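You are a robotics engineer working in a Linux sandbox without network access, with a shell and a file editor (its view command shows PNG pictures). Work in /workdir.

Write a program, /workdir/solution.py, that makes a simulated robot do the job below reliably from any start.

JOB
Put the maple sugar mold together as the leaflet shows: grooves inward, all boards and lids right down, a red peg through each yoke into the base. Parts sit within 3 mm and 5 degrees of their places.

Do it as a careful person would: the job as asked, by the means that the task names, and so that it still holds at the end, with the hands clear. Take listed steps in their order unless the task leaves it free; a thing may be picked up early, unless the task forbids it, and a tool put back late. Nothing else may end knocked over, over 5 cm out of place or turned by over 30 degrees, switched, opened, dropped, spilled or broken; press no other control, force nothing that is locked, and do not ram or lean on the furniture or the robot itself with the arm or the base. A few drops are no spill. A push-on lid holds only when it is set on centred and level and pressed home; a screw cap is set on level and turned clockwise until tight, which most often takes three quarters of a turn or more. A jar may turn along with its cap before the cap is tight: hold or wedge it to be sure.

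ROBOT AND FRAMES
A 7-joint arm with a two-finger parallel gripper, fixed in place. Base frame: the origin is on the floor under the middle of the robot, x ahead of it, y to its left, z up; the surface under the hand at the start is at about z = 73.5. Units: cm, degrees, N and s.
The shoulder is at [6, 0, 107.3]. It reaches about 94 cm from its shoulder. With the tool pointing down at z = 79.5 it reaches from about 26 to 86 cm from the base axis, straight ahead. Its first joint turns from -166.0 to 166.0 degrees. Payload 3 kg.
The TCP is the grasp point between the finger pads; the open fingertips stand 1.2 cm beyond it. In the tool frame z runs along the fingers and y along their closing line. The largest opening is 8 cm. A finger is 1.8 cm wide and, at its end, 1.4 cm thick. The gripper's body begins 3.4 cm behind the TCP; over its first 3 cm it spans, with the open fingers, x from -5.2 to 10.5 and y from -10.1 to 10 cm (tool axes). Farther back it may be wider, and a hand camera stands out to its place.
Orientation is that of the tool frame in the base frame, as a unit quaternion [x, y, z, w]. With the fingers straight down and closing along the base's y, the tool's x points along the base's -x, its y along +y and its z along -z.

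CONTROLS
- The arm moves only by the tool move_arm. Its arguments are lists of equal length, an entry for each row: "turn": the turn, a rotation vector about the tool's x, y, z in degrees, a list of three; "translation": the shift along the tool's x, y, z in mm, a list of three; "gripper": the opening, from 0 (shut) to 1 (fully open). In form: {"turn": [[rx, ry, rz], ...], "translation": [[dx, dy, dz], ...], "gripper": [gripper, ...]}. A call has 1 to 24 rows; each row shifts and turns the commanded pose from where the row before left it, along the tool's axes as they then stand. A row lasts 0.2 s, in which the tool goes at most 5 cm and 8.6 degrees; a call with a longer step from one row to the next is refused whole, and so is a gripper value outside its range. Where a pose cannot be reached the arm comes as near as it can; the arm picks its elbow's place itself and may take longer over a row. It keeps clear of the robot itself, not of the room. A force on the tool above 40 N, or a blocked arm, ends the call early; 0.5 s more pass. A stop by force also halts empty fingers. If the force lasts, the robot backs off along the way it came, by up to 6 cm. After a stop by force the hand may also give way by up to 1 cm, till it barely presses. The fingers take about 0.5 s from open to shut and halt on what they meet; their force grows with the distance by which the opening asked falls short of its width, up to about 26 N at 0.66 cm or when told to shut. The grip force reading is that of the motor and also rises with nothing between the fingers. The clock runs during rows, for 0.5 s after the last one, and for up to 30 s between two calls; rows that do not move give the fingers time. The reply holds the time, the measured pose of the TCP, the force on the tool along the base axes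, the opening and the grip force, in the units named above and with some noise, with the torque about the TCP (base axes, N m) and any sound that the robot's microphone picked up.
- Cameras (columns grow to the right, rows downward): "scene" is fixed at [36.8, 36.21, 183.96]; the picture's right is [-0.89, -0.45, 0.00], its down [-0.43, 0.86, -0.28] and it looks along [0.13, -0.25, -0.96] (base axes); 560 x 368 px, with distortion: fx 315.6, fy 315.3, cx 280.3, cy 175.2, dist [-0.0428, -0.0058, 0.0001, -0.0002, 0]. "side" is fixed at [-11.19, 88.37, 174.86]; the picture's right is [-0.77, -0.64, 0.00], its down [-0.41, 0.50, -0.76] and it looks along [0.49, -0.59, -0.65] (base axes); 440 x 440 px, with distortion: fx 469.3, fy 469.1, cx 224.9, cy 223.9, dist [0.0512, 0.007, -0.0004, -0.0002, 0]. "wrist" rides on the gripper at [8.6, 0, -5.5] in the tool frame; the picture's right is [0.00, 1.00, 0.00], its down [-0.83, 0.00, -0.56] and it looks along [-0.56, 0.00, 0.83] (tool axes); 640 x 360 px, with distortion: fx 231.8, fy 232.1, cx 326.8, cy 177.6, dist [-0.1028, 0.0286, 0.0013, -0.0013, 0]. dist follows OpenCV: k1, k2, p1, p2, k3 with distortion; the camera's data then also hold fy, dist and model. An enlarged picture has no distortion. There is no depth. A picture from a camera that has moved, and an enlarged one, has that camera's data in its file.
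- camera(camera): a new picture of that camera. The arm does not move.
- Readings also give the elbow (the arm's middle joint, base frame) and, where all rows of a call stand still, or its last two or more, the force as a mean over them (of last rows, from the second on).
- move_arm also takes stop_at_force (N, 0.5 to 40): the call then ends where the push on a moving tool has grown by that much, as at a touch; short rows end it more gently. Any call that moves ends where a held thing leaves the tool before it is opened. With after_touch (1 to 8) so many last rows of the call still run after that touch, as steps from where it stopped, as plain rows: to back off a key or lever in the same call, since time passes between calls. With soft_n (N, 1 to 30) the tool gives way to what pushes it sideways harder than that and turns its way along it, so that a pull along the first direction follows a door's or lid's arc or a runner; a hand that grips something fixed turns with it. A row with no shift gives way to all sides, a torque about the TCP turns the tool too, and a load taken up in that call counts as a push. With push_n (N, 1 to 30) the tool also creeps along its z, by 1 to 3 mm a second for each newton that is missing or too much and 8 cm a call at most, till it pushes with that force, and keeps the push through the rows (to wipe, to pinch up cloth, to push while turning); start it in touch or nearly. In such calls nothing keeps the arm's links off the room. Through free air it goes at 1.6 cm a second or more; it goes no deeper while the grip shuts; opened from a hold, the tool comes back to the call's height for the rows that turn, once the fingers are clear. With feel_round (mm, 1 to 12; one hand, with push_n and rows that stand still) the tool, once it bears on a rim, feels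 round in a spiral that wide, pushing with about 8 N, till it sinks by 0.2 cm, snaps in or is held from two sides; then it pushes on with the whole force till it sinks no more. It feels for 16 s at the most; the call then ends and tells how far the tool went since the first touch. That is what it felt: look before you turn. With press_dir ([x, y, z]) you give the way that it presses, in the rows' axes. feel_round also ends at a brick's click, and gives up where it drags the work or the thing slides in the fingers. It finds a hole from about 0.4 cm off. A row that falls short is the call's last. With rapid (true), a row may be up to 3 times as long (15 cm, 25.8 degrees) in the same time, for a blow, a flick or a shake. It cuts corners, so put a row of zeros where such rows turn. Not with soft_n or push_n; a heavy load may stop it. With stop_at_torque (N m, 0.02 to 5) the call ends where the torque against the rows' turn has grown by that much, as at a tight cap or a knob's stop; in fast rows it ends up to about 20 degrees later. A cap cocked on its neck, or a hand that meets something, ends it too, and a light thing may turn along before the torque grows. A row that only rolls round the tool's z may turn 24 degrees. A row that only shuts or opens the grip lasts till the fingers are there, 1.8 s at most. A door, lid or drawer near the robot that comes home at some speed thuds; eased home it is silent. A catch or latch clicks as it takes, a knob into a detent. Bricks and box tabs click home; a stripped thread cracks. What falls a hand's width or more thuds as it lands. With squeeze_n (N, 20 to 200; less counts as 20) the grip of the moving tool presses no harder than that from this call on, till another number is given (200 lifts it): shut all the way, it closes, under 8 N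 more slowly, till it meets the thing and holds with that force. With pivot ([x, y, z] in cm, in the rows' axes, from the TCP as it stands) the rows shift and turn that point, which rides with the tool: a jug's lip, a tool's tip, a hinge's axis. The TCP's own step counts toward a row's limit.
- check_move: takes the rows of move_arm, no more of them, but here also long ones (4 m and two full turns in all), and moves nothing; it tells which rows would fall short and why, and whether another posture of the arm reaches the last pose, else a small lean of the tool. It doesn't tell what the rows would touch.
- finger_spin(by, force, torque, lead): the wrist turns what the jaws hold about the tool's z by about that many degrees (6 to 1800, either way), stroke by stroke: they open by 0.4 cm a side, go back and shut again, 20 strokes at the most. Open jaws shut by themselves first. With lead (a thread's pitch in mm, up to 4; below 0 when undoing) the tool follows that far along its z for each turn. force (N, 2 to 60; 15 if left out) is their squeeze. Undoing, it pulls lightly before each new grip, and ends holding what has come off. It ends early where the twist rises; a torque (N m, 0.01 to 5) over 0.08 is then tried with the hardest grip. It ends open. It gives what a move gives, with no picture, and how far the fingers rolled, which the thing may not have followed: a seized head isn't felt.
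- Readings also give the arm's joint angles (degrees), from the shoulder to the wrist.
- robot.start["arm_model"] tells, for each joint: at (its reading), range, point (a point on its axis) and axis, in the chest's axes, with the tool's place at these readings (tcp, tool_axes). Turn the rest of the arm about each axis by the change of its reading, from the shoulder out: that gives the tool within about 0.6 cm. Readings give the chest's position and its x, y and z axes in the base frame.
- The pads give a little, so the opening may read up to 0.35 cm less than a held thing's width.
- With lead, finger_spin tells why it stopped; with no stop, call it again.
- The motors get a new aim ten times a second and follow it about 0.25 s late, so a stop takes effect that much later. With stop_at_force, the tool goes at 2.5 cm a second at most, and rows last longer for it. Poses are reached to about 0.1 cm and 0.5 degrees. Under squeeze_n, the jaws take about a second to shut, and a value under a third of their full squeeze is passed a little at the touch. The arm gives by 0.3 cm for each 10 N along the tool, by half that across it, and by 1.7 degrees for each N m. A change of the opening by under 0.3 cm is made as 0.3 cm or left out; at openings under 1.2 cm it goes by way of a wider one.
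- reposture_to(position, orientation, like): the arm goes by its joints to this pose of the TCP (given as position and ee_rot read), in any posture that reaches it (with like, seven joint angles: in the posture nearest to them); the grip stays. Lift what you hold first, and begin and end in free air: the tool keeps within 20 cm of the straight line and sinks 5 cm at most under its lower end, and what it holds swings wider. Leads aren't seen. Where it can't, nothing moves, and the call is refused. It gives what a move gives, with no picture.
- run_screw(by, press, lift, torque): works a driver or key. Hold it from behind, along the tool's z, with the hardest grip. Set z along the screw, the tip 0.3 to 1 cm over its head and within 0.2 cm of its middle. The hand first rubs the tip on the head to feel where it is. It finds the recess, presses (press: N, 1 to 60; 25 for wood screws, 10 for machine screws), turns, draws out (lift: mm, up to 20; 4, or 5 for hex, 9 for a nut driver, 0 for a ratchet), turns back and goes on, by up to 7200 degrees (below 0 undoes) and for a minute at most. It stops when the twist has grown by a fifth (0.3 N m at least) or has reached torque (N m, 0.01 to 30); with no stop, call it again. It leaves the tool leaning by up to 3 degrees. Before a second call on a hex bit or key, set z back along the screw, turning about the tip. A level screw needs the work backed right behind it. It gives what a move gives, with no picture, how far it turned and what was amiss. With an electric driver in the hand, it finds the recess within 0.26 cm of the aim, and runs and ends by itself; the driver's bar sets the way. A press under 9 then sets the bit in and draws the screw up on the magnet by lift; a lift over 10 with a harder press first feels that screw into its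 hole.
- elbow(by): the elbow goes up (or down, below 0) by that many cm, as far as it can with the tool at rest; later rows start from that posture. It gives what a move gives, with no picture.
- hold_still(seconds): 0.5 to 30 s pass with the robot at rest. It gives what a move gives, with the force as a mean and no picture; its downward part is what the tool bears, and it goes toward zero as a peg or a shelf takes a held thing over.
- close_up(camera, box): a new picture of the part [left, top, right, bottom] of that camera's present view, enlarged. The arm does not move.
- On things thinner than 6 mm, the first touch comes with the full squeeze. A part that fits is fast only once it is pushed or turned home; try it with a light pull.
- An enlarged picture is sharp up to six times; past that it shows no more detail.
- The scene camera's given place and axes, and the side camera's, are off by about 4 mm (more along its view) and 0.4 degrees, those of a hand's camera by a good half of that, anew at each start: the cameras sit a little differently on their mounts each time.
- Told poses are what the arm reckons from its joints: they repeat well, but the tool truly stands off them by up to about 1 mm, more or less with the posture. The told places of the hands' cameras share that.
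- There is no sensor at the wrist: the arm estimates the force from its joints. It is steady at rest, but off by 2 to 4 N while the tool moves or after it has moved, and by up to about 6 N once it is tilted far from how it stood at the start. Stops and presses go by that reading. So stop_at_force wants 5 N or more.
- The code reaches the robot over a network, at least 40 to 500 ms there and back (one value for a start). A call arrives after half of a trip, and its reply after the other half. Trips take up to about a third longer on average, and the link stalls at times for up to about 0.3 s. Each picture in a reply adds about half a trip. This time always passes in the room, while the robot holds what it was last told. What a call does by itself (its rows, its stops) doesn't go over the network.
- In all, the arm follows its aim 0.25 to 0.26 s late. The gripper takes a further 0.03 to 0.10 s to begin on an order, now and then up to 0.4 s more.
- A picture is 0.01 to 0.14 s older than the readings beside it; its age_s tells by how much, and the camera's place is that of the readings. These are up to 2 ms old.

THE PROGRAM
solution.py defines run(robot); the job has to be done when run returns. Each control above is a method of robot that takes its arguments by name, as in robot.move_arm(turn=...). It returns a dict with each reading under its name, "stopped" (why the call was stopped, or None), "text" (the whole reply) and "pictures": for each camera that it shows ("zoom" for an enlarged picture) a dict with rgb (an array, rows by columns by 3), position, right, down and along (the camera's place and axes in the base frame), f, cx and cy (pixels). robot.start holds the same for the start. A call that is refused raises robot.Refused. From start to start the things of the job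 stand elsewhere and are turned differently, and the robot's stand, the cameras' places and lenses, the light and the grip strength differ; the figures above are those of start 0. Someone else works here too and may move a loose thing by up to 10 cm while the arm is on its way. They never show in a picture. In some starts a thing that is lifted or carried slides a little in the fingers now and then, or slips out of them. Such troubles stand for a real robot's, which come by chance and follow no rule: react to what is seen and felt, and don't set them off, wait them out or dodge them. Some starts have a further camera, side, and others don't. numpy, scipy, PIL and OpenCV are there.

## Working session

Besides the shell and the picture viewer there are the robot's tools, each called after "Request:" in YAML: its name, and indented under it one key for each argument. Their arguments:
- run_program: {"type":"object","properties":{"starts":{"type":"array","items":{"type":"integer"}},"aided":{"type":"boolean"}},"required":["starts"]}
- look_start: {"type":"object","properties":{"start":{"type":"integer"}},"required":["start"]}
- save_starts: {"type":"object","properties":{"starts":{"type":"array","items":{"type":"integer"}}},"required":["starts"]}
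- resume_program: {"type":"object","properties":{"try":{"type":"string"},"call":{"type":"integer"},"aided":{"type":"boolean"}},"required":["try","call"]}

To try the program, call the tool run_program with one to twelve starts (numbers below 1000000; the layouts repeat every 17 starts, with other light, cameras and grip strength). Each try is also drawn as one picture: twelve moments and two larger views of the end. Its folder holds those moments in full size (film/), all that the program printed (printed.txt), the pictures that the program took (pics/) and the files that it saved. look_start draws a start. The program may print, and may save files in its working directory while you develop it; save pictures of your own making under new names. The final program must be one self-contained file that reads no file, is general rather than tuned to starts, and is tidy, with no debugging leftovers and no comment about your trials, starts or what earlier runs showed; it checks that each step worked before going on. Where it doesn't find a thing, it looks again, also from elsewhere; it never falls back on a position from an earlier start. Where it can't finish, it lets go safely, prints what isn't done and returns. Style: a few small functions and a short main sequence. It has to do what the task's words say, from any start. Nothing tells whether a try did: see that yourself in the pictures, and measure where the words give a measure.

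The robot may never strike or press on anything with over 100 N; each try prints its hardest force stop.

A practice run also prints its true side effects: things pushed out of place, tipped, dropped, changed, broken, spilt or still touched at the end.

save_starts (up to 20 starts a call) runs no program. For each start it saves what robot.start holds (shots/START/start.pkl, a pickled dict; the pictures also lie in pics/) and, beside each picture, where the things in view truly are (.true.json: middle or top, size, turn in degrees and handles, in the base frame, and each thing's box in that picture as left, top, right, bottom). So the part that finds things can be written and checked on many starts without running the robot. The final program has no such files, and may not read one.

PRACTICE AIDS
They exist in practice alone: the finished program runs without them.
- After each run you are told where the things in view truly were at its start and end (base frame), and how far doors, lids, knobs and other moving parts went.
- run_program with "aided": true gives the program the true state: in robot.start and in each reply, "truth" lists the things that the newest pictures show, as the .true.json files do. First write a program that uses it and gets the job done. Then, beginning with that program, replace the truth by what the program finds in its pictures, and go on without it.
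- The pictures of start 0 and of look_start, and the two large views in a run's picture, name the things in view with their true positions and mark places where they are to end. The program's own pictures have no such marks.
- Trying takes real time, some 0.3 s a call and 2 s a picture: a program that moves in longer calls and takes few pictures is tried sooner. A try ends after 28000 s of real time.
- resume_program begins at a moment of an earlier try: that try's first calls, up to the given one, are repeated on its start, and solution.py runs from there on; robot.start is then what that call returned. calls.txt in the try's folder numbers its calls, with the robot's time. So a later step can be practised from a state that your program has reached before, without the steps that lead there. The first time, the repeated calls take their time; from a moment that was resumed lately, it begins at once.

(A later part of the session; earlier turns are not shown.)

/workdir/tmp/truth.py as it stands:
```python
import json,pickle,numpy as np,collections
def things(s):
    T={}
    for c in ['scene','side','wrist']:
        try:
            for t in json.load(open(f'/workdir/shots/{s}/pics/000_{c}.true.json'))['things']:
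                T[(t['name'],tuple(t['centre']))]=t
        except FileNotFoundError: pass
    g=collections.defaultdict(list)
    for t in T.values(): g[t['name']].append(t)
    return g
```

```bash
cd /workdir && cat src/p8_job.py src/p9_main.py; cat tmp/build.sh tmp/debug_head.py
```

```text
# ---------------------------------------------------------------- choosing grips

# Pairs of faces by which a part can be turned over: the axis across them, their distance and a point between them.
PINCHES = {
    SIDE: [(2, 5.6, (x, -0.1, 2.8)) for x in np.linspace(-10.4, 10.4, 9)]
    + [(1, 1.3, (x, 0, z)) for x in (0, 7.8, -7.8) for z in (0.9, 4.7)],
    CROSS: [(0, 5.6, (0, 0, z)) for z in (0.7, 2.4, 4.1)] + [(2, 4.8, (x, 0, 2.4)) for x in (-2.1, 0, 2.1)]
    + [(1, 0.8, (x, 0, z)) for x in (-2, 0, 2) for z in (0.8, 2.4, 4)],
    YOKE: [(2, 1.4, (x, 0, 2.5)) for x in (0, 2.2, -2.2)] + [(2, 3.2, (x, 0, 1.6)) for x in (-4.4, 4.4)]
    + [(1, 1.6, (x, 0, 2.5)) for x in (0, 2, -2, 4.2, -4.2)],
    PEG: [(1, 1.8, (0, 0, 7.5)), (1, 0.8, (0, 0, 4))],
    LID: [(0, 6.2, (0, y, 1.15)) for y in (-1.8, 0, 1.8)] + [(1, 5, (x, 0, 1.15)) for x in (-2.4, 0, 2.4)]
    + [(axis, 1.8, (0, 0, 3)) for axis in (0, 1)]}


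@functools.cache
def grips(kind):
    """Ways to hold a part for setting it in, cheapest first.

    Each is a cost, the tool's pose in the part's frame, and the roll that the fingers give the part as they close.
    """
    offsets = {SIDE: (0, 2.6, 5.2, 7.8, 10.4), YOKE: (0, 2, 3.5)}.get(kind, (0,))
    rolls = {SIDE: (0, 3, 6), YOKE: (0, 5, 10), LID: (0, 5, 10)}.get(kind, (0,))
    leans = (0, 8, 15, 22, 30, 38) + (45, 52, 60) * (kind is PEG)
    offsets, rolls, leans = (sorted({*values, *(-v for v in values)}) for values in (offsets, rolls, leans))
    found = []
    for x, spin, lean in itertools.product(offsets, range(0, 360, 30 if kind in (LID, PEG) else 180), leans):
        grip = shift(x, 0, kind.grip_z + 0.01 * abs(lean) * (kind in (YOKE, LID))) @ turn(z=spin) @ DOWN @ turn(y=lean)
        if not collides([(BODY, grip)], [(kind.shape, STILL)], 0.1):
            found += [(abs(x) / 5 + (roll / 8) ** 2 + (lean / 20) ** 2 + 0.3 * (spin % 90 > 0), grip,
                       turn(*roll * turn(z=spin)[:3, 0])) for roll in rolls]
    return sorted(found, key=lambda option: option[0])


@functools.cache
def turning_grips(kind):
    """Ways to hold a part for turning it over: a cost, the width held and the tool's pose in the part's frame."""
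    axes = (turn(z=-90), STILL, turn(x=90))
    found = [(depth, width, shift(*point) @ axes[axis] @ half @ turn(y=angle) @ shift(z=-depth) @ turn(x=roll))
             for axis, width, point in PINCHES[kind] for half in HALF_TURN for angle in np.arange(0, 360, 7.5)
             for depth, roll in [(0, 0), (0.7, 0), (1.1, 0)] + [(0, 5), (0, -5)] * (kind is SIDE and width > 5)]
    return [(cost, width, grip) for cost, width, grip in found
            if not collides(hand_at(grip, width + 0.6), [(kind.shape, STILL)], 0.2)]


@functools.cache
def stances(kind):
    """The ways a part can be set down, each with the number of turns that it is then away from upright.

    From those that are well tilted it topples onto a face.
    """
    def both(x=0, y=0):
        return [turn(x, y), turn(-x, -y)]

    by_turns = {SIDE: [[STILL], both(x=90), both(x=90)],
                CROSS: [[STILL, DOWN], both(y=90), both(x=90)],
                YOKE: [[STILL], both(y=90), both(x=90)],
                PEG: [[], both(y=90) + both(y=120)],
                LID: [[STILL] + both(x=42) + both(y=38), both(x=90) + both(y=90)]}
    return [(left, resting(kind.shape, rotation)) for left, some in enumerate(by_turns[kind]) for rotation in some]


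def off_table(tool, opening):
    """The tool, raised as far as its fingertips need to clear the table."""
    return raised(tool, np.clip(TABLE + 0.2 - lowest(hand_at(tool, opening)[1:]), 0, 1.25))


def has_room(tool, opening, others, margin):
    hand = hand_at(tool, opening)
    return lowest(hand[:1]) > TABLE + 0.6 and lowest(hand) > TABLE + 0.15 and not collides(hand, others, margin)


def opening_for(tool, width, others):
    """How wide the fingers can be opened to take a part with the tool here; 0 if they cannot get at it."""
    if reachable(tool) and reachable(backed(tool, 7)):
        taking = off_table(tool, width + 1.3)
        for opening in (min(width + 2.4, 8), width + 1.3):
            if has_room(taking, opening, others, 0.3) and has_room(backed(taking, 6), opening, others, 0.3):
                return opening
    return 0


def bites(kind, grip, width):
    """Whether both finger pads get a fair hold on the part."""
    pads = [[(x, side * (width / 2 - 0.2), z) for x in (-0.7, 0, 0.7) for z in (0, 0.8)] for side in (1, -1)]
    return all(kind.shape.holds(apply(grip, pad), 0.1).any() for pad in pads)


def ways_in(scene, part, grip, seats):
    """Cost, seat and turn of each way to set in a part that is held with this grip."""
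    kind, others, loose = part.kind, scene.solids(part), scene.solids(part, *scene.base.members())
    for seat, same in itertools.product(seats, kind.same):
        pose = scene.base.pose @ BASE.seats[seat][1] @ same
        if reachable(pose @ grip) and has_room(raised(pose @ grip, 0.8), kind.width + 1, others, 0.2) \
                and not collides([(kind.shape, raised(pose, height)) for height in (0, 2, 5)], loose, 0):
            yield strain(pose @ grip) + 1e-3 * RANDOM.random(), seat, same


def best_pick(scene, parts, seats):
    """The least cost of getting one of these parts into a seat, and the arguments of the pick that has it."""
    kind, least, best = BASE.seats[seats[0]][0], np.inf, None
    for (cost, grip, roll), part in itertools.product(grips(kind), parts):
        if cost > least:
            break
        tool, others = part.pose @ roll @ grip, scene.solids(part)
        cost += strain(tool) + scene.doubt(tool)
        if cost < least and (opening := opening_for(tool, kind.width, others)):
            held = inv(part.pose @ roll) @ off_table(tool, opening)
            cost += min((way[0] for way in ways_in(scene, part, held, seats)), default=np.inf)
            if cost < least and bites(kind, held, kind.width):
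                least, best = cost, (part, grip, roll, kind.width, opening)
    return least, best


def free_spots(scene, part, stance, grip, width):
    """Ways to set the part down on the bare table with this grip, the best first: cost, pose, and pose at rest."""
    shape, others = part.kind.shape, scene.solids(part)
    places, options = table_grid(1)[scene.room > 2], []
    for yaw in range(0, 360, 15):
        pose = turn(z=yaw) @ stance
        room = charted(scene.room, places[:, None] + apply(pose, shape.points[::len(shape.points) // 60])).min(1)
        costs = abs(norm(places[:, :2], axis=1) - 60) / 10 + np.where(room > 1.2, 4 / (room + 1), np.inf)
        for _ in range(5):
            if costs.min(initial=np.inf) < np.inf:
                place = places[costs.argmin()]
                options.append((costs.min() + strain(shift(*place) @ pose @ grip), shift(*place) @ pose))
                costs[norm(places - place, axis=1) < 7] = np.inf
    for cost, pose in sorted(options, key=lambda option: option[0]):
        if opening_for(pose @ grip, width, others) and not collides([(shape, pose)], others, 1.5):
            yield cost, pose, toppled(shape, pose)


def propped(slope):
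    """In the frame of a rim: a side board that has its foot on the table and leans on that rim."""
    return turn(x=slope - 90) @ shift(0, -0.65, -RIM_HEIGHT / np.sin(np.radians(slope)))


def propping_spots(scene, part, grip, width):
    """Like free_spots, for leaning a flat side board on a rim of the base."""
    others, loose, options = scene.solids(part), scene.solids(part, *scene.base.members()), []
    for (rim, reach), x, facing in itertools.product(RIMS, range(-12, 13, 2), HALF_TURN):
        rim = scene.base.pose @ rim @ shift(x)
        rest = rim @ propped(27) @ facing
        if abs(x) < reach - 2 and not collides([(SIDE.shape, rest)], loose, 0.7):
            for slope in (27, 22, 17, 11, 5):
                pose = rim @ turn(x=slope - 31.5) @ propped(31.5) @ facing
                if opening_for(pose @ grip, width, others):
                    options.append((abs(x) / 4 + 8 / reach + (27 - slope) / 15 + strain(pose @ grip), pose, rest))
                    break
    return sorted(options, key=lambda option: option[0])


def best_push(scene, part):
    """For a side board that leans on a rim: the cost of pushing it upright, the fingers' path, and its pose then.

    The fingertips first sink, which keeps the board's foot on the table; then the hand leans back to clear its top.
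    """
    others, pushes = scene.solids(part), []
    for (rim, reach), facing in itertools.product(RIMS * (part.kind is SIDE), HALF_TURN):
        seen = inv(scene.base.pose @ rim) @ part.pose
        rim, slope = scene.base.pose @ rim @ shift(seen[0, 3]), heading(seen[1:, 2])
        if abs(seen[0, 3]) < reach and 23 < slope < 58 and apart(SIDE.shape, part.pose, rim @ propped(slope) @ facing) < 1.2:
            for spin, first in itertools.product((90, -90), (0, -10)):
                start, low, end = (seen[1, 3] - 1.2, 0.75, first), (-2.4, 0.2, 0), (-1.1, 1.0, 24)
                path = [rim @ shift(0, y, z - RIM_HEIGHT) @ turn(x=lean) @ shift(0, -0.95, 1.15) @ turn(z=spin) @ DOWN
                        for y, z, lean in (*np.linspace(start, low, 12, endpoint=False), *np.linspace(low, end, 9))]
                if all(reachable(tool) and has_room(tool, 0, others, 0.2) for tool in path[::4]):
                    pushes.append((strain(path[0]) + strain(path[-1]), path, rim @ propped(90) @ facing))
    return min(pushes, key=lambda push: push[0], default=None)


def turning_options(part):
    """Cost, turns left, grip, width, hold and stance of each way to set a part down anew."""
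    for spin, (cost, width, grip) in itertools.product(PEG.same[:6] if part.kind is PEG else [STILL], turning_grips(part.kind)):
        tool = part.pose @ spin @ grip
        if tool[2, 2] < -0.3 and abs(tool[2, 1]) < 0.7 and reachable(tool):
            held = inv(part.pose) @ off_table(tool, width + 1.3)
            cost += strain(tool) + 0.3 * RANDOM.random() + abs(held[0, 3]) / 5 + abs(tool[2, 1]) / 0.15
            for left, stance in stances(part.kind):
                down = raised(stance, TABLE) @ inv(spin) @ held
                if down[2, 2] < 0.05 and abs(down[2, 1]) < 0.1 and backed(down, 22)[2, 3] > TABLE + 11 \
                        and has_room(down, width + 1.3, [], 0):
                    yield cost + 12 * left + 8.4 * (1 + down[2, 2]), left, spin @ grip, width, held, stance @ inv(spin)


def possible_turns(scene, parts):
    """The turning options for which the fingers can get at the part, cheapest first, each with part and opening."""
    options = [(*option, part) for part in parts for option in turning_options(part)]
    for option in sorted(options, key=lambda option: option[0] + scene.doubt(option[-1].pose @ option[2])):
        _, _, grip, width, held, _, part = option
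        if bites(part.kind, held, width) and (opening := opening_for(part.pose @ grip, width, scene.solids(part))):
            yield *option, opening


def effort(scene, part, pose, seats):
    """About what it would cost to get the part into a seat if it lay in this pose."""
    with moved(part, righted(part.kind, pose)):
        if push := best_push(scene, part):
            return push[0] + effort(scene, part, push[2], seats)
        cost = best_pick(scene, [part], seats)[0]
        return cost if cost < np.inf else 10 + next(possible_turns(scene, [part]), [60])[0]


def best_turn(scene, parts, seats, most):
    """The arguments of a pick and of a set-down that leave a part at most so many turns from upright."""
    tried, plans = [], []
    for cost, left, grip, width, held, stance, part, opening in possible_turns(scene, parts):
        if left <= most and tried.count(left) < 6 and all(left <= plan[1] for plan in plans):
            tried.append(left)
            spots = propping_spots(scene, part, held, width) if part.kind is SIDE and left == 1 \
                else free_spots(scene, part, stance, held, width)
            for more, pose, rest in itertools.islice(spots, 20):
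                if (later := effort(scene, part, rest, seats)) < 60:
                    total = cost + scene.doubt(part.pose @ grip) + more + later
                    plans.append((total, left, (part, grip, STILL, width, opening), (pose, rest)))
    return min(plans, key=lambda plan: plan[0])[2:] if plans else None


def best_drag(scene, part, seats):
    """The pose of the shut fingers on top of a part, and the way to pull it to where it can be got at."""
    shape, others = part.kind.shape, scene.solids(part)
    ray = part.middle + np.outer(np.arange(-3, 16, 0.05), UP)
    top = ray[shape.holds(apply(inv(part.pose), ray), 0.5)][-1] - 0.5 * UP
    tools = [posed(top + 1.3 * UP, spin, 0, -lean) for lean in (0, 15, 30, 45) for spin in range(0, 180, 30)]
    drags = []
    for distance, angle in itertools.product((3, 6, 10, 15), heading(part.pose[:, 0]) + np.arange(0, 360, 30)):
        ways = [turn(z=angle)[:3, 0] * d for d in np.arange(distance + 1)]
        pose = shift(*ways[-1]) @ part.pose
        if collides([(shape, shift(*way + 0.2 * UP) @ part.pose) for way in ways[1:]], others, -0.1) \
                or charted(scene.beyond, apply(pose, shape.middle)) > 1:
            continue
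        for tool in tools:
            if all(reachable(shift(*way) @ tool) and has_room(shift(*way) @ tool, 0, others, 0.3) for way in ways[::3]):
                free = min(charted(scene.room, apply(pose, shape.middle)), 6)
                cost = effort(scene, part, pose, seats) + abs(norm(pose[:2, 3]) - 60) / 4 - free / 2
                drags.append((cost + 3 * RANDOM.random(), tool, ways[-1]))
                break
    return min(drags, key=lambda drag: drag[0])[1:] if drags else None


# ---------------------------------------------------------------- the job

class Job:
    def __init__(self, robot):
        self.arm, self.scene, self.surveys = Arm(robot), Scene(), 0
        camera = robot.start["pictures"]["scene"]
        eye, sight = np.array(camera["position"]), np.array(camera["along"])
        self.ahead = azimuth(eye + sight * (TABLE - eye[2]) / sight[2])

    def go(self, goal):
        self.arm.travel(goal, self.scene.solids())

    def look_at(self, points, spin, lean=0):
        """A close view of these points, with the hand at this spin and leaning outward as far as it must."""
        place = (points.min(0) + points.max(0)) / 2
        for distance, outward in itertools.product((23, 30, 37), (0, 15, 30, 45)):
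            tool = posed(place, spin, 0, -outward) @ turn(y=lean) @ shift(*distance * np.array([0.3, 0, -0.95]) - MOUNT[:3, 3])
            solids = self.arm.solids(tool)
            if reachable(tool) and lowest(solids) > TABLE + 3 and not collides(solids, self.scene.solids(), 2):
                self.go(tool)
                return [self.arm.look(points)]
        return []

    def look_at_mold(self, *spins_and_leans):
        base = self.scene.base
        broadside = np.clip(wrap(heading(base.pose[:, 1]) - azimuth(base.middle) + 45, 180) - 45, -75, -15)
< truncated lines 268-424 >
... part where it now is."""
        arm, part = self.arm, self.arm.load
        arm.load, part.pose = None, arm.pose @ part.pose
        arm.set_opening(arm.opening + spread)
        arm.move(backed(arm.pose, 6), 1)
        return part

    def set_down(self, pose, rest):
        """Let go of the held part in this pose, from which it comes to rest. False if it has slid too far for that."""
        arm = self.arm
        LOG('=== set down', six_of(pose), np.array(posture(pose @ inv(arm.load.pose))))
        self.go(raised(pose, 5) @ inv(arm.load.pose))
        if self.measure_hold() and not opening_for(pose @ inv(arm.load.pose), arm.opening, self.scene.solids()):
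            return False
        arm.settle(raised(pose, 1.5) @ inv(arm.load.pose), apply(arm.load.pose, arm.load.kind.shape.corners[[0, 7]]), 0.1)
        arm.move(raised(arm.pose, -1.9), 0.2, stop_at_force=6)
        LOG('down', six_of(inv(pose) @ arm.pose @ arm.load.pose), arm.reply['wrist_force'], arm.reply['joint angles'])
        part = self.let_go(1.3)
        self.scene.things.append(Thing(part.kind, righted(part.kind, rest)))
        return True

    def put_aside(self):
        """Set the held part down somewhere: as near to upright as it goes, else leaning."""
        load = self.arm.load
        for lean in (None, 55, -55, 30, -30, 0):
            level = [stance for _, stance in stances(load.kind)]
            for stance in level if lean is None else [resting(load.kind.shape, DOWN @ turn(y=lean) @ load.pose)]:
                spot = next(free_spots(self.scene, load, stance, inv(load.pose), self.arm.opening), None)
                if spot and self.set_down(*spot[1:]):
                    return

    def measure_mold(self, kind):
        """Find where the base is, and how the parts that form the seat for this kind stand on it."""
        scene, base = self.scene, self.scene.base
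        view = self.arm.look(apply(base.pose, base.whole.corners))
        if scene.confirm(base, [view], NUDGED) <= SEEN:
            raise Trouble("the base is not where it was")
        plays = {SIDE: [0.07, 0.06, 0.02, 0.7, 0.05, 0.15], CROSS: [0.06, 0.06, 0.02, 0.5, 0.2, 0.8],
                 YOKE: [0.1, 0.1, 0.03, 0.3, 0.3, 1]}
        for seat, part in base.parts.items():
            if part.kind in {SIDE: (), CROSS: (SIDE,), YOKE: (SIDE,), PEG: (YOKE,), LID: (SIDE, CROSS)}[kind]:
                fit = Fit([view], part.kind.shape, base.pose @ BASE.seats[seat][1], plays[part.kind], scene.solids(part))
                if fit.support > 0.5:
                    part.pose = fit.pose
                    LOG('  part', seat, fit.support, fit.count, fit.moved)

    def seat_pose(self, seat):
        """The seat's pose, following the parts that form it."""
        base, (kind, nominal) = self.scene.base, BASE.seats[seat]
        x = nominal[0, 3]

        def follow(index, y, z):
            return apply(inv(base.pose) @ base.parts[index].pose @ inv(BASE.seats[index][1]), (x, y, z))

        middle, angle = (x, 0), 0
        if kind is PEG:
            middle = follow(seat - 2, 0, 7.8)
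        elif kind is not SIDE:
            right, left = follow(0, -2.9, 7.2), follow(1, 2.9, 7.2)
            middle, angle = (right + left) / 2, heading(left - right) - 90
        if kind is LID:
            middle[0], angle = (follow(seat - 9, 0, 7.2) + follow(seat - 8, 0, 7.2))[0] / 2, angle / 2
        return base.pose @ shift(*middle[:2]) @ turn(z=angle) @ shift(-x) @ nominal

    def lead_in(self, target, marks, end):
        """Dip the thin end of a side board into its slot, bring it to the outer corner, and lower the rest."""
        arm = self.arm

        def tool(along, across, height, pitch):
            tip = target @ shift(end * (14 + along), across, height)
            return tip @ turn(y=end * pitch) @ shift(-end * 14) @ inv(arm.load.pose)

        arm.move(tool(-0.45, 0.2, 1.6, 13))
        arm.settle(tool(-0.45, 0.2, 1.0, 13), marks, 0.08)
        arm.move(raised(arm.pose, -0.7), 0.1, stop_at_force=6)
        for along, pitch in ((-0.3, 13), (-0.1, 6), (0.08, 2.8), (0.08, 0)):
            if not arm.stopped:
                arm.move(tool(along, -0.1, 0.25, pitch), 0.3, stop_at_force=8)
                LOG('slid', (apply(inv(target) @ arm.pose, marks) * 10).round(1).tolist(), arm.reply['wrist_force'])

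    def lower_into(self, target, seat, end):
        """Lower the held part into its seat. True if it went right down."""
        arm, load, kind = self.arm, self.arm.load, self.arm.load.kind
        marks = apply(load.pose, np.outer((1, -1), (*kind.foot, 0)))
        above = raised(target, kind.entry + 0.15) @ inv(load.pose)
        if kind is SIDE:
            self.lead_in(target, marks, end)
        else:
            arm.move(raised(above, 0.6))
            arm.settle(above, marks, 0.035)
            arm.move(raised(arm.pose, -1.2 if kind is PEG else -0.5), 0.1, stop_at_force=6)
        LOG('enter', (apply(inv(target) @ arm.pose, marks) * 10).round(1).tolist(), arm.reply['wrist_force'])
        if kind is PEG and not arm.stopped:
            hole = (self.scene.base.pose @ BASE.seats[seat][1])[:3, 3]
            over_hole = shift(*hole - target[:3, 3] + 1.3 * UP) @ target @ inv(load.pose)
            if arm.move(over_hole, 0.3, stop_at_force=7):
                arm.settle(over_hole, marks, 0.05)
        last = 0.5 if kind is YOKE else -0.45
        if not arm.stopped:
            arm.move(raised(arm.pose, last - (arm.pose @ load.pose - target)[2, 3]), 0.2, stop_at_force=7)
        gap = (apply(arm.pose, marks)[:, 2] - target[2, 3]).mean()
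        LOG('gap', gap, (apply(inv(target) @ arm.pose, marks) * 10).round(1).tolist(), arm.reply['wrist_force'], arm.reply['wrist_torque'])
        if gap < (0.72 if kind is YOKE else 0.33):
            return True
        arm.move(raised(arm.pose, above[2, 3] + 0.6 - arm.pose[2, 3]), 0.5)
        return False

    def release(self, seat):
        """Let go of a part in its seat and see that it stays there."""
        arm, base, held = self.arm, self.scene.base, Thing(self.arm.load.kind, self.arm.load.pose)
        base.parts[seat] = Thing(held.kind, self.seat_pose(seat))
        self.let_go(1.0)
        views = [arm.look(apply(base.pose, base.whole.corners))]
        if self.scene.confirm(base, views, NUDGED) <= SEEN or not self.scene.sits_right(seat, views):
            arm.set_opening(0)
            if abs(arm.opening - held.kind.width) < 0.3:
                arm.load = held
                del base.parts[seat]
            raise Trouble(f"the {held.kind.name} does not sit right")

    def insert(self, seats):
        """Set the held part into one of these seats."""
        arm, scene, kind = self.arm, self.scene, self.arm.load.kind
        for attempt in range(5 if kind is BASE.seats[seats[0]][0] else 0):
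            ways = list(ways_in(scene, arm.load, inv(arm.load.pose), seats))
            if not ways:
                break
            _, seat, same = min(ways)
            LOG('=== insert', seat, arm.reply['clock'])
            lookout = raised(scene.base.pose @ BASE.seats[seat][1], kind.entry + 2.5) @ same @ inv(arm.load.pose)
            self.go(raised(lookout, 8.5) @ shift(5) if kind is SIDE else lookout)
            slid = self.measure_hold()
            if slid is None or slid > 1.5:
                continue
            self.measure_mold(kind)
            end = (-1) ** attempt * (1 if inv(arm.load.pose)[0, 3] > 0 else -1)
            for hop in range(2):
                jitter = shift(*RANDOM.normal(size=2) * (0.06 if kind is PEG else 0.03) * (attempt + hop))
                if self.lower_into(self.seat_pose(seat) @ same @ jitter, seat, end):
                    return self.release(seat)
        self.put_aside()
        raise Trouble(f"the {kind.name} does not go in")

    def drag(self, part, tool, way):
        """Press the shut fingers lightly on a part and pull it along."""
        arm = self.arm
        LOG('=== drag', part.kind.name, six_of(part.pose), way, np.array(posture(tool)))
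        arm.gripper = 0.0
        self.go(raised(tool, 2.5))
        if not arm.move(raised(tool, -1.2), 0.2, stop_at_force=6):
            LOG('touch', (arm.pose - tool)[2, 3], arm.reply['wrist_force'])
            press = dict(push_n=8, press_dir=(-arm.pose[2, :3]).tolist())
            arm.follow([], rest=4, **press)
            LOG('press', (arm.pose - tool)[2, 3], arm.reply['wrist_force'])
            arm.move(shift(*way) @ arm.pose, 0.5, stop_at_force=18, **press)
            LOG('dragged', (arm.pose - tool)[:3, 3], arm.reply['wrist_force'])
        arm.move(raised(arm.pose, 4))
        self.scene.remove(part)

    def push(self, part, path):
        """With the shut fingers, push the foot of a leaning side board up to the base."""
        arm = self.arm
        LOG('=== push', six_of(part.pose), np.array(posture(path[0])), np.array(posture(path[-1])))
        arm.gripper = 0.0
        self.go(raised(path[0], 8))
        self.locate(part, TUMBLED / 3, TUMBLED / 2)
        if not (push := best_push(self.scene, part)):
            raise Trouble("the side board does not lean on the base")
        _, path, part.pose = push
        arm.move(raised(path[0], 3))
        if arm.move(path[0], 0.5, stop_at_force=8):
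            arm.follow(path[1:], stop_at_force=10)
            LOG('pushed', six_of(inv(path[-1]) @ arm.pose), arm.reply['wrist_force'])
        arm.move(backed(arm.pose, 6), 0.5)

    def fetch(self, seats):
        """Pick up a part for one of these seats; one that has fallen may have to be turned or pulled clear first."""
        scene, kind = self.scene, BASE.seats[seats[0]][0]
        spare = scene.spare(kind)
        for part in spare:
            if push := best_push(scene, part):
                return self.push(part, push[1])
        for parts in ([part for part in spare if not part.upright], spare):
            cost, pick = best_pick(scene, parts, seats)
            awkward = [part for part in parts if cost > 4 and not (pick and part.upright)]
            if turning := best_turn(scene, awkward, seats, 0 if pick else 2):
                self.pick(*turning[0])
                return self.set_down(*turning[1]) or self.put_aside()
            if pick:
                return self.pick(*pick)
        for part in spare:
            if drag := best_drag(scene, part, seats):
                self.drag(part, *drag)
                raise Trouble(f"the {kind.name} had to be pulled clear")
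        raise Trouble(f"no {kind.name} can be got at")

    def assemble(self):
        for _ in range(2 * len(BASE.seats) + 8):
            if seats := self.scene.open_seats():
                (self.insert if self.arm.load else self.fetch)(seats)

    def back_off(self):
        if self.arm.pose[2, 3] < TRAVEL_LEVEL + 5:
            self.arm.move(raised(self.arm.pose, 5) if self.arm.load else backed(self.arm.pose, 5), 1)

    def leave(self):
        """Set down what is held and take the hand up and away."""
        self.back_off()
        if self.arm.load:
            self.put_aside()
        self.go(posed(SHOULDER + (50, 0, 5), 0, 0, 0))



def run(robot):
    robot = WRAP(robot)
    job = Job(robot)
    try:
        for _ in range(PATIENCE):
            try:
                job.back_off()
                job.take_stock()
                if not job.scene.open_seats():
                    break
                job.assemble()
            except (Trouble, robot.Refused) as trouble:
                LOG('TROUBLE', trouble, job.arm.reply['clock']); print(int(job.arm.reply['clock']), len(job.scene.base.parts), trouble)
            except Enough:
                break
        try:
            job.leave()
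        except (Trouble, robot.Refused) as trouble:
            print('leave', trouble)
        print('done', len(job.scene.base.parts), job.arm.reply['clock'])
    finally:
        FLUSH()
cd /workdir; (cat src/p[1-8]*.py; echo "PATIENCE, SEED, STOP_AT, TIP, DROP, CHANCE, ROWS = 10, 0, None, {}, {}, 0, (3, 11)"; echo "$1"; cat tmp/debug_head.py src/p9*.py) > solution.py; python3 -c "import solution"

_LOG, _PICS, _SNAPS = [], [], []
np.set_printoptions(precision=2, suppress=True, linewidth=200)
def LOG(*a):
    _LOG.append(' '.join('%.2f' % x if isinstance(x, (float, np.floating)) else ' '.join(str(x).split()) for x in a))
def DRAW(view, shape, pose, others):
    if not _PICS or _PICS[-1][0] is not view:
        _PICS.append((view, np.clip(view.rgb[..., ::-1] * 1.4, 0, 255).astype(np.uint8)))
    _LOG[-1] += ' #%d' % (len(_PICS) - 1)
    for u in view.pixels(visible_edges(view, shape, pose, others)[0]):
        cv2.circle(_PICS[-1][1], tuple(int(x) for x in u * 16), 9, (0, 255, 0), -1, cv2.LINE_AA, 4)
def SNAP(what, scene, views, kind=None):
    _SNAPS.append(dict(what=what, kind=kind and kind.name, tint=scene.tint,
        views=[(cv2.imencode('.png', v.rgb.astype(np.uint8))[1], v.tool, v.camera, v.f, v.centre, norm((v.hand[1][1] - v.hand[2][1])[:3, 3])) for v in views],
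        things=[(t.kind.name, t.pose, {s: p.pose for s, p in t.parts.items()}) for t in scene.things]))
    LOG('snap', len(_SNAPS) - 1, what)
def FLUSH():
    open('log.txt', 'w').write('\n'.join(_LOG) + '\n')
    import pickle
    pickle.dump(_SNAPS, open('snaps.pkl', 'wb'))
    pickle.dump([cv2.imencode('.jpg', im)[1] for _, im in _PICS], open('overlays.pkl', 'wb'))
class Enough(Exception):
    pass
class WRAP:
    """own fault injection: opens the fingers in a row of the move after a pick"""
    def __init__(self, robot):
        self._r, self.drop, self.n = robot, None, {}
        self.rng = np.random.default_rng(int(abs(robot.start['position'][0]) * 100) + SEED)
    def __getattr__(self, name):
        return getattr(self._r, name)
    def move_arm(self, **k):
        if self.drop is None:
            return self._r.move_arm(**k)
        (row, w), self.drop = self.drop, None
        row = min(row, len(k['turn']) - 2)
        k = dict(turn=k['turn'][:row + 2], translation=k['translation'][:row + 2], gripper=[0.0] * row + [min(1, (w + 0.8) / 8)] * 2)
        self._r.move_arm(**k)
        r = self._r.move_arm(turn=[[0, 0, 0]] * 5, translation=[[0, 0, 0]] * 5, gripper=[k['gripper'][-1]] * 2 + [0.0] * 3)
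        LOG('INJECTED', row, r['position'])
        return r
def INJECT(job):
    w, arm = job.arm.robot, job.arm
    name = arm.load.kind.name
    n = w.n[name] = w.n.get(name, 0) + 1
    if STOP_AT == name: raise Enough()
    if n in TIP.get(name, ()):
        pose = next(free_spots(job.scene, arm.load, resting(arm.load.kind.shape, STILL), inv(arm.load.pose), arm.opening))[1]
        tool = raised(pose, 4) @ inv(arm.load.pose) @ turn(x=w.rng.choice([-35, 35]))
        job.go(tool); arm.set_opening(7); arm.move(raised(arm.pose, 8)); LOG('TIPPED'); arm.set_opening(0)
    elif n in DROP.get(name, ()) or w.rng.random() < CHANCE:
        w.drop = (int(w.rng.integers(*ROWS)), arm.opening)
```

```bash
cd /workdir && sed -n 262,430p src/p8_job.py
```

```text
                return [self.arm.look(points)]
        return []

    def look_at_mold(self, *spins_and_leans):
        base = self.scene.base
        broadside = np.clip(wrap(heading(base.pose[:, 1]) - azimuth(base.middle) + 45, 180) - 45, -75, -15)
        corners = apply(base.pose, base.whole.corners)
        return [view for spin, lean in spins_and_leans for view in self.look_at(corners, broadside + spin, lean)]

    def survey(self):
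        """Views of the whole table, from other places each time."""
        swing, radius = ((0, 58), (-12, 52), (12, 62))[self.surveys % 3]
        middle = self.ahead + swing * (1 if self.scene.base in self.scene.things else 3)
        self.surveys += 1
        if not self.arm.load:
            self.arm.gripper = 1.0
        views = []
        for angle in np.array([-45, -15, 15, 45]) * (1 if azimuth(self.arm.pose[:, 3]) < middle else -1):
            self.go(posed(apply(turn(z=middle + angle), (radius, 0, 4.7)) + SHOULDER, 0, 0, 18))
            views.append(self.arm.look())
        return views

    def calibrate(self):
        """Find how the wrist camera sits, from several views of the base."""
        base = self.scene.base
        fits = [Fit([view], BASE.shape, base.pose, [0.4, 0.4, 0.3, 0.4, 0.4, 1], self.scene.solids(base))
                for view in self.look_at_mold((0, 0), (0, -18), (90, 0), (180, 0), (180, 15))]
        for f in fits: LOG('calib', f.support, f.moved)
        if len(fits) < 4 or any(fit.support < SEEN for fit in fits):
            raise Trouble("the base is not where it was")
        mount = calibrated_mount(fits)
        poses = [fit.views[0].tool @ mount @ inv(fit.views[0].camera) @ fit.pose for fit in fits]
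        LOG('spread', [round(apart(BASE.shape, poses[0], pose), 2) for pose in poses])
        if max(apart(BASE.shape, poses[0], pose) for pose in poses) > 0.6:
            raise Trouble("the views of the base do not agree")
        self.arm.mount = mount
        LOG('mount', six_of(inv(MOUNT) @ self.arm.mount))

    def inspect(self):
        """Look at the mold from both sides; a part that does not sit right counts as lost."""
        scene, views = self.scene, self.look_at_mold((0, -6), (180, -6))
        SNAP('inspect', scene, views)
        if scene.confirm(scene.base, views, LOOSE) < HALF_HIDDEN:
            raise Trouble("the base is not where it was")
        for seat in sorted(scene.base.parts, reverse=True):
            if not scene.sits_right(seat, views):
                del scene.base.parts[seat]

    def seek(self, kind, mishap):
        """Find a lost part: look from close by at its likeliest places and where it was lost. True if it is found."""
        scene, checked = self.scene, []
        seats = [scene.base.pose @ BASE.seats[seat][1] for seat in scene.open_seats()]
        guesses = [(merit - norm(pose[:2, 3] - mishap) / 150, 6, pose) for merit, pose in scene.fallen(kind, scene.views, seats)]
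        guesses.append((0.4, 12, shift(*mishap, TABLE) @ resting(kind.shape, STILL)))
        for m, spread, pose in sorted(guesses, key=lambda guess: -guess[0]):
            place = apply(pose, kind.shape.middle)
            if len(checked) < 4 and all(norm(place - other) > 4 for other in checked):
                checked.append(place)
                around = np.r_[apply(pose, kind.shape.corners), place + spread * np.diag([1, 1, 0]), place - spread * np.diag([1, 1, 0])]
                views = [view for spin in (0, 90, 180) for view in self.look_at(around, spin)]
                merit, pose = scene.fallen(kind, views, [pose])[0] if views else (0, STILL)
                LOG('seek', kind.name, m, place, merit, six_of(pose)); SNAP('seek', scene, views, kind); [DRAW(v, kind.shape, pose, scene.solids()) for v in views]
                if merit > 0.45:
                    scene.adopt(kind, pose)
                    return True
        return False

    def take_stock(self):
        """Find out afresh where everything is and what is done."""
        arm, scene, mishap = self.arm, self.scene, self.arm.pose[:2, 3]
        views = self.survey()
        scene.update(views, arm.load)
        if scene.base not in scene.things:
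            raise Trouble("the base is not in sight")
        self.ahead = azimuth(scene.base.middle)
        if arm.mount is MOUNT:
            self.calibrate()
            for view in views:
                view.camera = view.tool @ arm.mount
            scene.update(views, arm.load)
        if scene.base.parts:
            self.inspect()
        while scene.open_seats() and not arm.load:
            kind = BASE.seats[scene.open_seats()[0]][0]
            if not scene.lacks(kind, None) or not self.seek(kind, mishap):
                break

    def locate(self, part, *sigmas):
        """Find a part near where it was, within the first of these spreads that fits."""
        views = [self.arm.look(part.corners)]
        if not any(self.scene.confirm(part, views, sigma) > SEEN for sigma in sigmas):
            raise Trouble(f"the {part.kind.name} is not where it was")

    def pick(self, part, grip, roll, width, opening):
        arm, scene, kind = self.arm, self.scene, part.kind
        LOG('=== pick', kind.name, six_of(part.pose), 'grip', six_of(grip @ DOWN), six_of(roll)[3], width, opening, np.array(posture(part.pose @ roll @ grip)), arm.reply['clock'])
        scene.failed.append(part.pose @ roll @ grip)
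        arm.gripper = opening / 8
        self.go(backed(off_table(part.pose @ roll @ grip, opening), 7))
        self.locate(part, *[LOOSE * (1, 1, 1, 1, 1, kind is not PEG) + 1e-3] * int(part.upright), SEATED * 1.5, TUMBLED / 2)
        aim = levelled(kind, part.pose) @ roll
        goal = off_table(aim @ grip, opening)
        arm.move(backed(goal, 3))
        if arm.move(goal, 0.5, stop_at_force=8):
            arm.settle(goal, np.zeros((1, 3)), 0.06)
        elif norm((arm.pose - goal)[:3, 3]) > 1.2:
            raise Trouble(f"the hand met something on its way to the {kind.name}")
        arm.set_opening(0)
        LOG('grip', arm.opening, arm.reply['finger_force'], arm.reply['wrist_force'])
        if abs(arm.opening - width + 0.05) > 0.25:
            arm.set_opening(arm.opening + (arm.opening > 0.3))
            raise Trouble(f"the grip on the {kind.name} failed")
        slip = six_of(inv(arm.pose) @ aim @ grip) * (1, 0, 1, 0, 1, kind is LID and part.upright)
        arm.load = Thing(kind, step(slip) @ inv(grip))
        rack = next((thing for thing in scene.things if part in thing.parts.values()), None)
        scene.remove(part)
        scene.failed.pop()
        if rack and rack.kind is SIDE_RACK:
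            self.draw_in(rack)
        way = (aim[:3, 2] if part.upright else UP) * (4.5 if kind is PEG else 2)
        arm.move(shift(*way) @ arm.pose, 0.5)
        INJECT(self)

    def draw_in(self, rack):
        """With one side board gripped in the rack, pull the rack in until the other one is within reach too."""
        for board in rack.parts.values():
            inward = board.pose[:3, 1] * np.sign(board.pose[:3, 1] @ (SHOULDER - board.middle))
            for distance in np.arange(0, 4.3, 0.7):
                pull = shift(*inward * distance)
                if any(reachable(pull @ board.pose @ roll @ grip) for cost, grip, roll in grips(SIDE) if cost < 2.2):
                    break
            if distance:
                LOG('drag', distance)
                if not self.arm.move(pull @ self.arm.pose, 0.3, stop_at_force=15):
                    raise Trouble("the rack does not slide")
                self.arm.move(shift(*-0.05 * inward) @ self.arm.pose)
                rack.move_to(pull @ rack.pose)

    def measure_hold(self):
        """Find where the part sits in the fingers. Gives how far it has slid, or None if it is not seen there."""
        load, before = self.arm.load, self.arm.load.pose
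        view = self.arm.look(apply(self.arm.pose, load.corners))
        view.hand, roll, twist = view.hand[:-1], 2 if self.arm.opening > 3 else 0.4, 3 if load.kind is LID else 0.3

        def fitted(x, z, pitch, wide):
            return Fit([view], load.kind.shape, view.tool @ shift(x, 0, z) @ turn(y=pitch) @ before,
                       [0.3 * wide, 0.03, 0.45 * wide, roll, 3 * wide, twist], pivot=view.tool)

        fit = fitted(0, 0, 0, 1)
        LOG('hold', fit.support, fit.count, fit.moved, self.arm.opening); DRAW(view, load.kind.shape, fit.pose, [])
        if fit.support > 0.55:
            load.pose = inv(view.tool) @ fit.steadied([0.05, 0.03, 0.04, 0.3, 0.3, 0.15 + twist / 6])
        else:
            slides = itertools.product((0, -1.3, 1.3, -2.6, 2.6), (0, 0.9), (0, -15, 15, -30, 30))
            fit = max([fit] + [fitted(*slide, 2) for slide in slides], key=lambda f: min(f.support, SEEN) * f.share * f.count)
            LOG('wide hold', fit.support, fit.count, six_of(inv(view.tool) @ fit.pose @ inv(before))); DRAW(view, load.kind.shape, fit.pose, [])
            if fit.support < 0.45:
                return None
            load.pose = inv(view.tool) @ fit.pose
        return apart(load.kind.shape, before, load.pose)

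    def let_go(self, spread):
        """Open the fingers, draw back, and give the part where it now is."""
        arm, part = self.arm, self.arm.load
        arm.load, part.pose = None, arm.pose @ part.pose
        arm.set_opening(arm.opening + spread)
        arm.move(backed(arm.pose, 6), 1)
        return part
```

```bash
cd /workdir && cat tmp/snap.py tmp/t35.py tmp/t31.py tmp/ed.py tmp/lq.sh; ls runs | tail -8
```

```text
import glob,sys,pickle,time,json
exec(''.join(open(f).read() for f in sorted(glob.glob('/workdir/src/p[1-8]*.py')))+open('/workdir/tmp/debug_head.py').read())
from mont import mont
from io_ import load
KINDS={k.name:k for k in (*PARTS,BASE,*FIXTURES)}
def rundir(s): return sorted(glob.glob('/workdir/runs/*'+s))[-1]
def snaps(s): return pickle.load(open(rundir(s)+'/snaps.pkl','rb'))
def mkview(rgb,tool,cam,f,c,opening):
    t=tool@MOUNT
    w=View(dict(rgb=rgb,f=f,cx=c[0],cy=c[1],right=t[:3,0],down=t[:3,1],along=t[:3,2],position=t[:3,3]),inv(tool)@cam)
    w.hand=hand_at(tool,opening); return w
def unpack(sn):
    views=[mkview(cv2.imdecode(v[0],1),*v[1:]) for v in sn['views']]
    sc=Scene(); sc.absent=[]; sc.tint=sn['tint']; sc.views=views
    for name,pose,parts in sn['things']:
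        t=Thing(KINDS[name],pose,parts)
        for s,p in parts.items(): t.parts[s].pose=p
        sc.things.append(t)
        if t.kind is BASE: sc.base=t
    return sc,views
def run_mount(d): return MOUNT@step(np.array(open(d+'/log.txt').read().split('mount [')[1].split(']')[0].split(),float))
def draw(view,items,others=(),k=1,gain=1.2):
    im=cv2.resize(np.clip(view.rgb[...,::-1]*float(gain),0,255).astype(np.uint8),None,fx=k,fy=k,interpolation=cv2.INTER_CUBIC)
    for i,(s,p) in enumerate(items):
        P,_=visible_edges(view,s,p,[x for j,x in enumerate(items) if j!=i]+list(others))
        for u in view.pixels(P): cv2.circle(im,tuple(int(x) for x in ((u+.5)*k-.5)*16),6+4*k,(0,255,0) if i%2==0 else (255,255,0),-1,cv2.LINE_AA,4)
    return im
def crop(im,view,pts,k,w=426,h=540):
    c=((view.pixels(pts).mean(0)+.5)*k).astype(int); im=cv2.copyMakeBorder(im,h,h,w,w,0)
    return im[c[1]+h-h//2:c[1]+h+h//2,c[0]+w-w//2:c[0]+w+w//2]
from snap import *
S=snaps('024_start6')
sc,V=unpack(S[7]); sc.chart()
ims=[draw(v,sc.solids()) for v in V[:2]]
part=Thing(SIDE,levelled(SIDE,step(np.array([77.2,44.7,74.1,70.8,67.0,67.0])))); sc.things.append(part); shape=SIDE.shape; others=sc.solids(part)
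top=part.middle+0.65*UP
for lean in (15,30,38,45):
    print(lean,[(int(reachable(t)),int(has_room(t,0,[],.3)),int(has_room(t,0,others,.3))) for spin in range(0,180,30) for t in [posed(top+1.3*UP,spin,0,-lean)]], stretch_and_fold(posed(top+1.3*UP,0,0,-lean)))
for d in (3,6,10,15):
    print(d,[(int(collides([(shape, shift(*turn(z=a)[:3,0]*e + 0.2 * UP) @ part.pose) for e in range(1,d+1)], others, -0.1)), int(charted(sc.beyond,part.middle+turn(z=a)[:3,0]*d))) for a in heading(part.pose[:,0])+np.arange(0,360,30)])
print(heading(part.pose[:,0]))
mont('a.png',[draw(v,sc.solids()) for v in V],2)
from snap import *
from truth import things
NAMES = {'sugar mold base': (BASE, 0), 'grooved side board': (SIDE, 0), 'cross board': (CROSS, 90), 'dark yoke': (YOKE, 90), 'red peg': (PEG, 0), 'press lid': (LID, 90)}
def scene_of(s):
    sc=Scene(); L={}
    for t in sum(things(s).values(),[]):
        k,a=NAMES[t['name']]; L.setdefault(k,[]).append(shift(*t['centre'][:2], t['foot_top_z'][0]) @ turn(z=t['yaw'] + a))
    sc.base.pose=L[BASE][0]; sc.things=[sc.base]+[Thing(k,p) for k in (YOKE,LID) for p in L[k]]
    for k, r, z in ((SIDE, SIDE_RACK, 0), (CROSS, CROSS_RACK, 0), (PEG, PEG_BLOCK, 90)):
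        sc.things.append(Thing(r, shift(*np.mean([p[:2, 3] for p in L[k]], 0), TABLE) @ turn(z=heading(L[k][0][:, 0]) + z), range(k.count)))
    return sc
if __name__=='__main__':
  for s in range(17):
    o=[]; t0=time.time()
    for seated in (None,0,1):
        sc=scene_of(s); sc.room=np.zeros((220,220)); rack=sc.things[-3]; part=rack.parts.pop(0)
        if seated is not None: rack.parts.pop(1); sc.base.parts[seated]=Thing(SIDE,sc.base.pose@BASE.seats[seated][1])
        part=Thing(SIDE,shift(0,0,500)); sc.things.append(part)
        n=[0]*4
        for half in HALF_TURN:
            grip=shift(0,0.7,2.8)@turn(x=90)@half
            for c,pose,rest in propping_spots(sc,part,grip,5.6):
                with moved(part,rest):
                    if best_push(sc,part): n[int(np.argmin([abs(abs((inv(sc.base.pose@r)@rest)[1,3])-3.6)+9*(abs((inv(sc.base.pose@r)@rest)[0,0])<.9) for r,_ in RIMS]))]+=1
        o.append(n)
    print(s,*o,round(heading(sc.base.pose[:,0])),round(time.time()-t0),flush=True)
def sub(p,a,b,n=1):
    p='/workdir/src/'+p; s=open(p).read(); assert s.count(a)>=1,(p,a); assert n==0 or s.count(a)==n,(p,a,s.count(a)); open(p,'w').write(s.replace(a,b))
def between(p,a,b,new):
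    p='/workdir/src/'+p; s=open(p).read(); i=s.index(a); j=s.index(b,i+1) if b else len(s); open(p,'w').write(s[:i]+new+s[j:])
#!/bin/bash
# usage: lq.sh RUNSUFFIX FROM_TROUBLE TO_TROUBLE : terse log
bash /workdir/tmp/lg.sh $1 '^settle\|^  part\|^sits\|^find\|^confirm\|^calib\|^mount\|^slid\|^enter\|^snap.*survey\|^snap.*inspect\|^gap\|^hold\|^grip\|^STOP.*force on\|^down\|^touch\|^press' | sed 's/np.float64//g; s/\(\.[0-9]\)[0-9]*/\1/g; s/-0\.0\? /0 /g; s/\. / /g; s/=== //; s/ board//' | awk -v a=${2:-0} -v b=${3:-99} '/TROUBLE/{c++} c>=a && c<=b'
022_start6
023_start1
023_start10
023_start5
023_start6
024_start10
024_start12
024_start6
```

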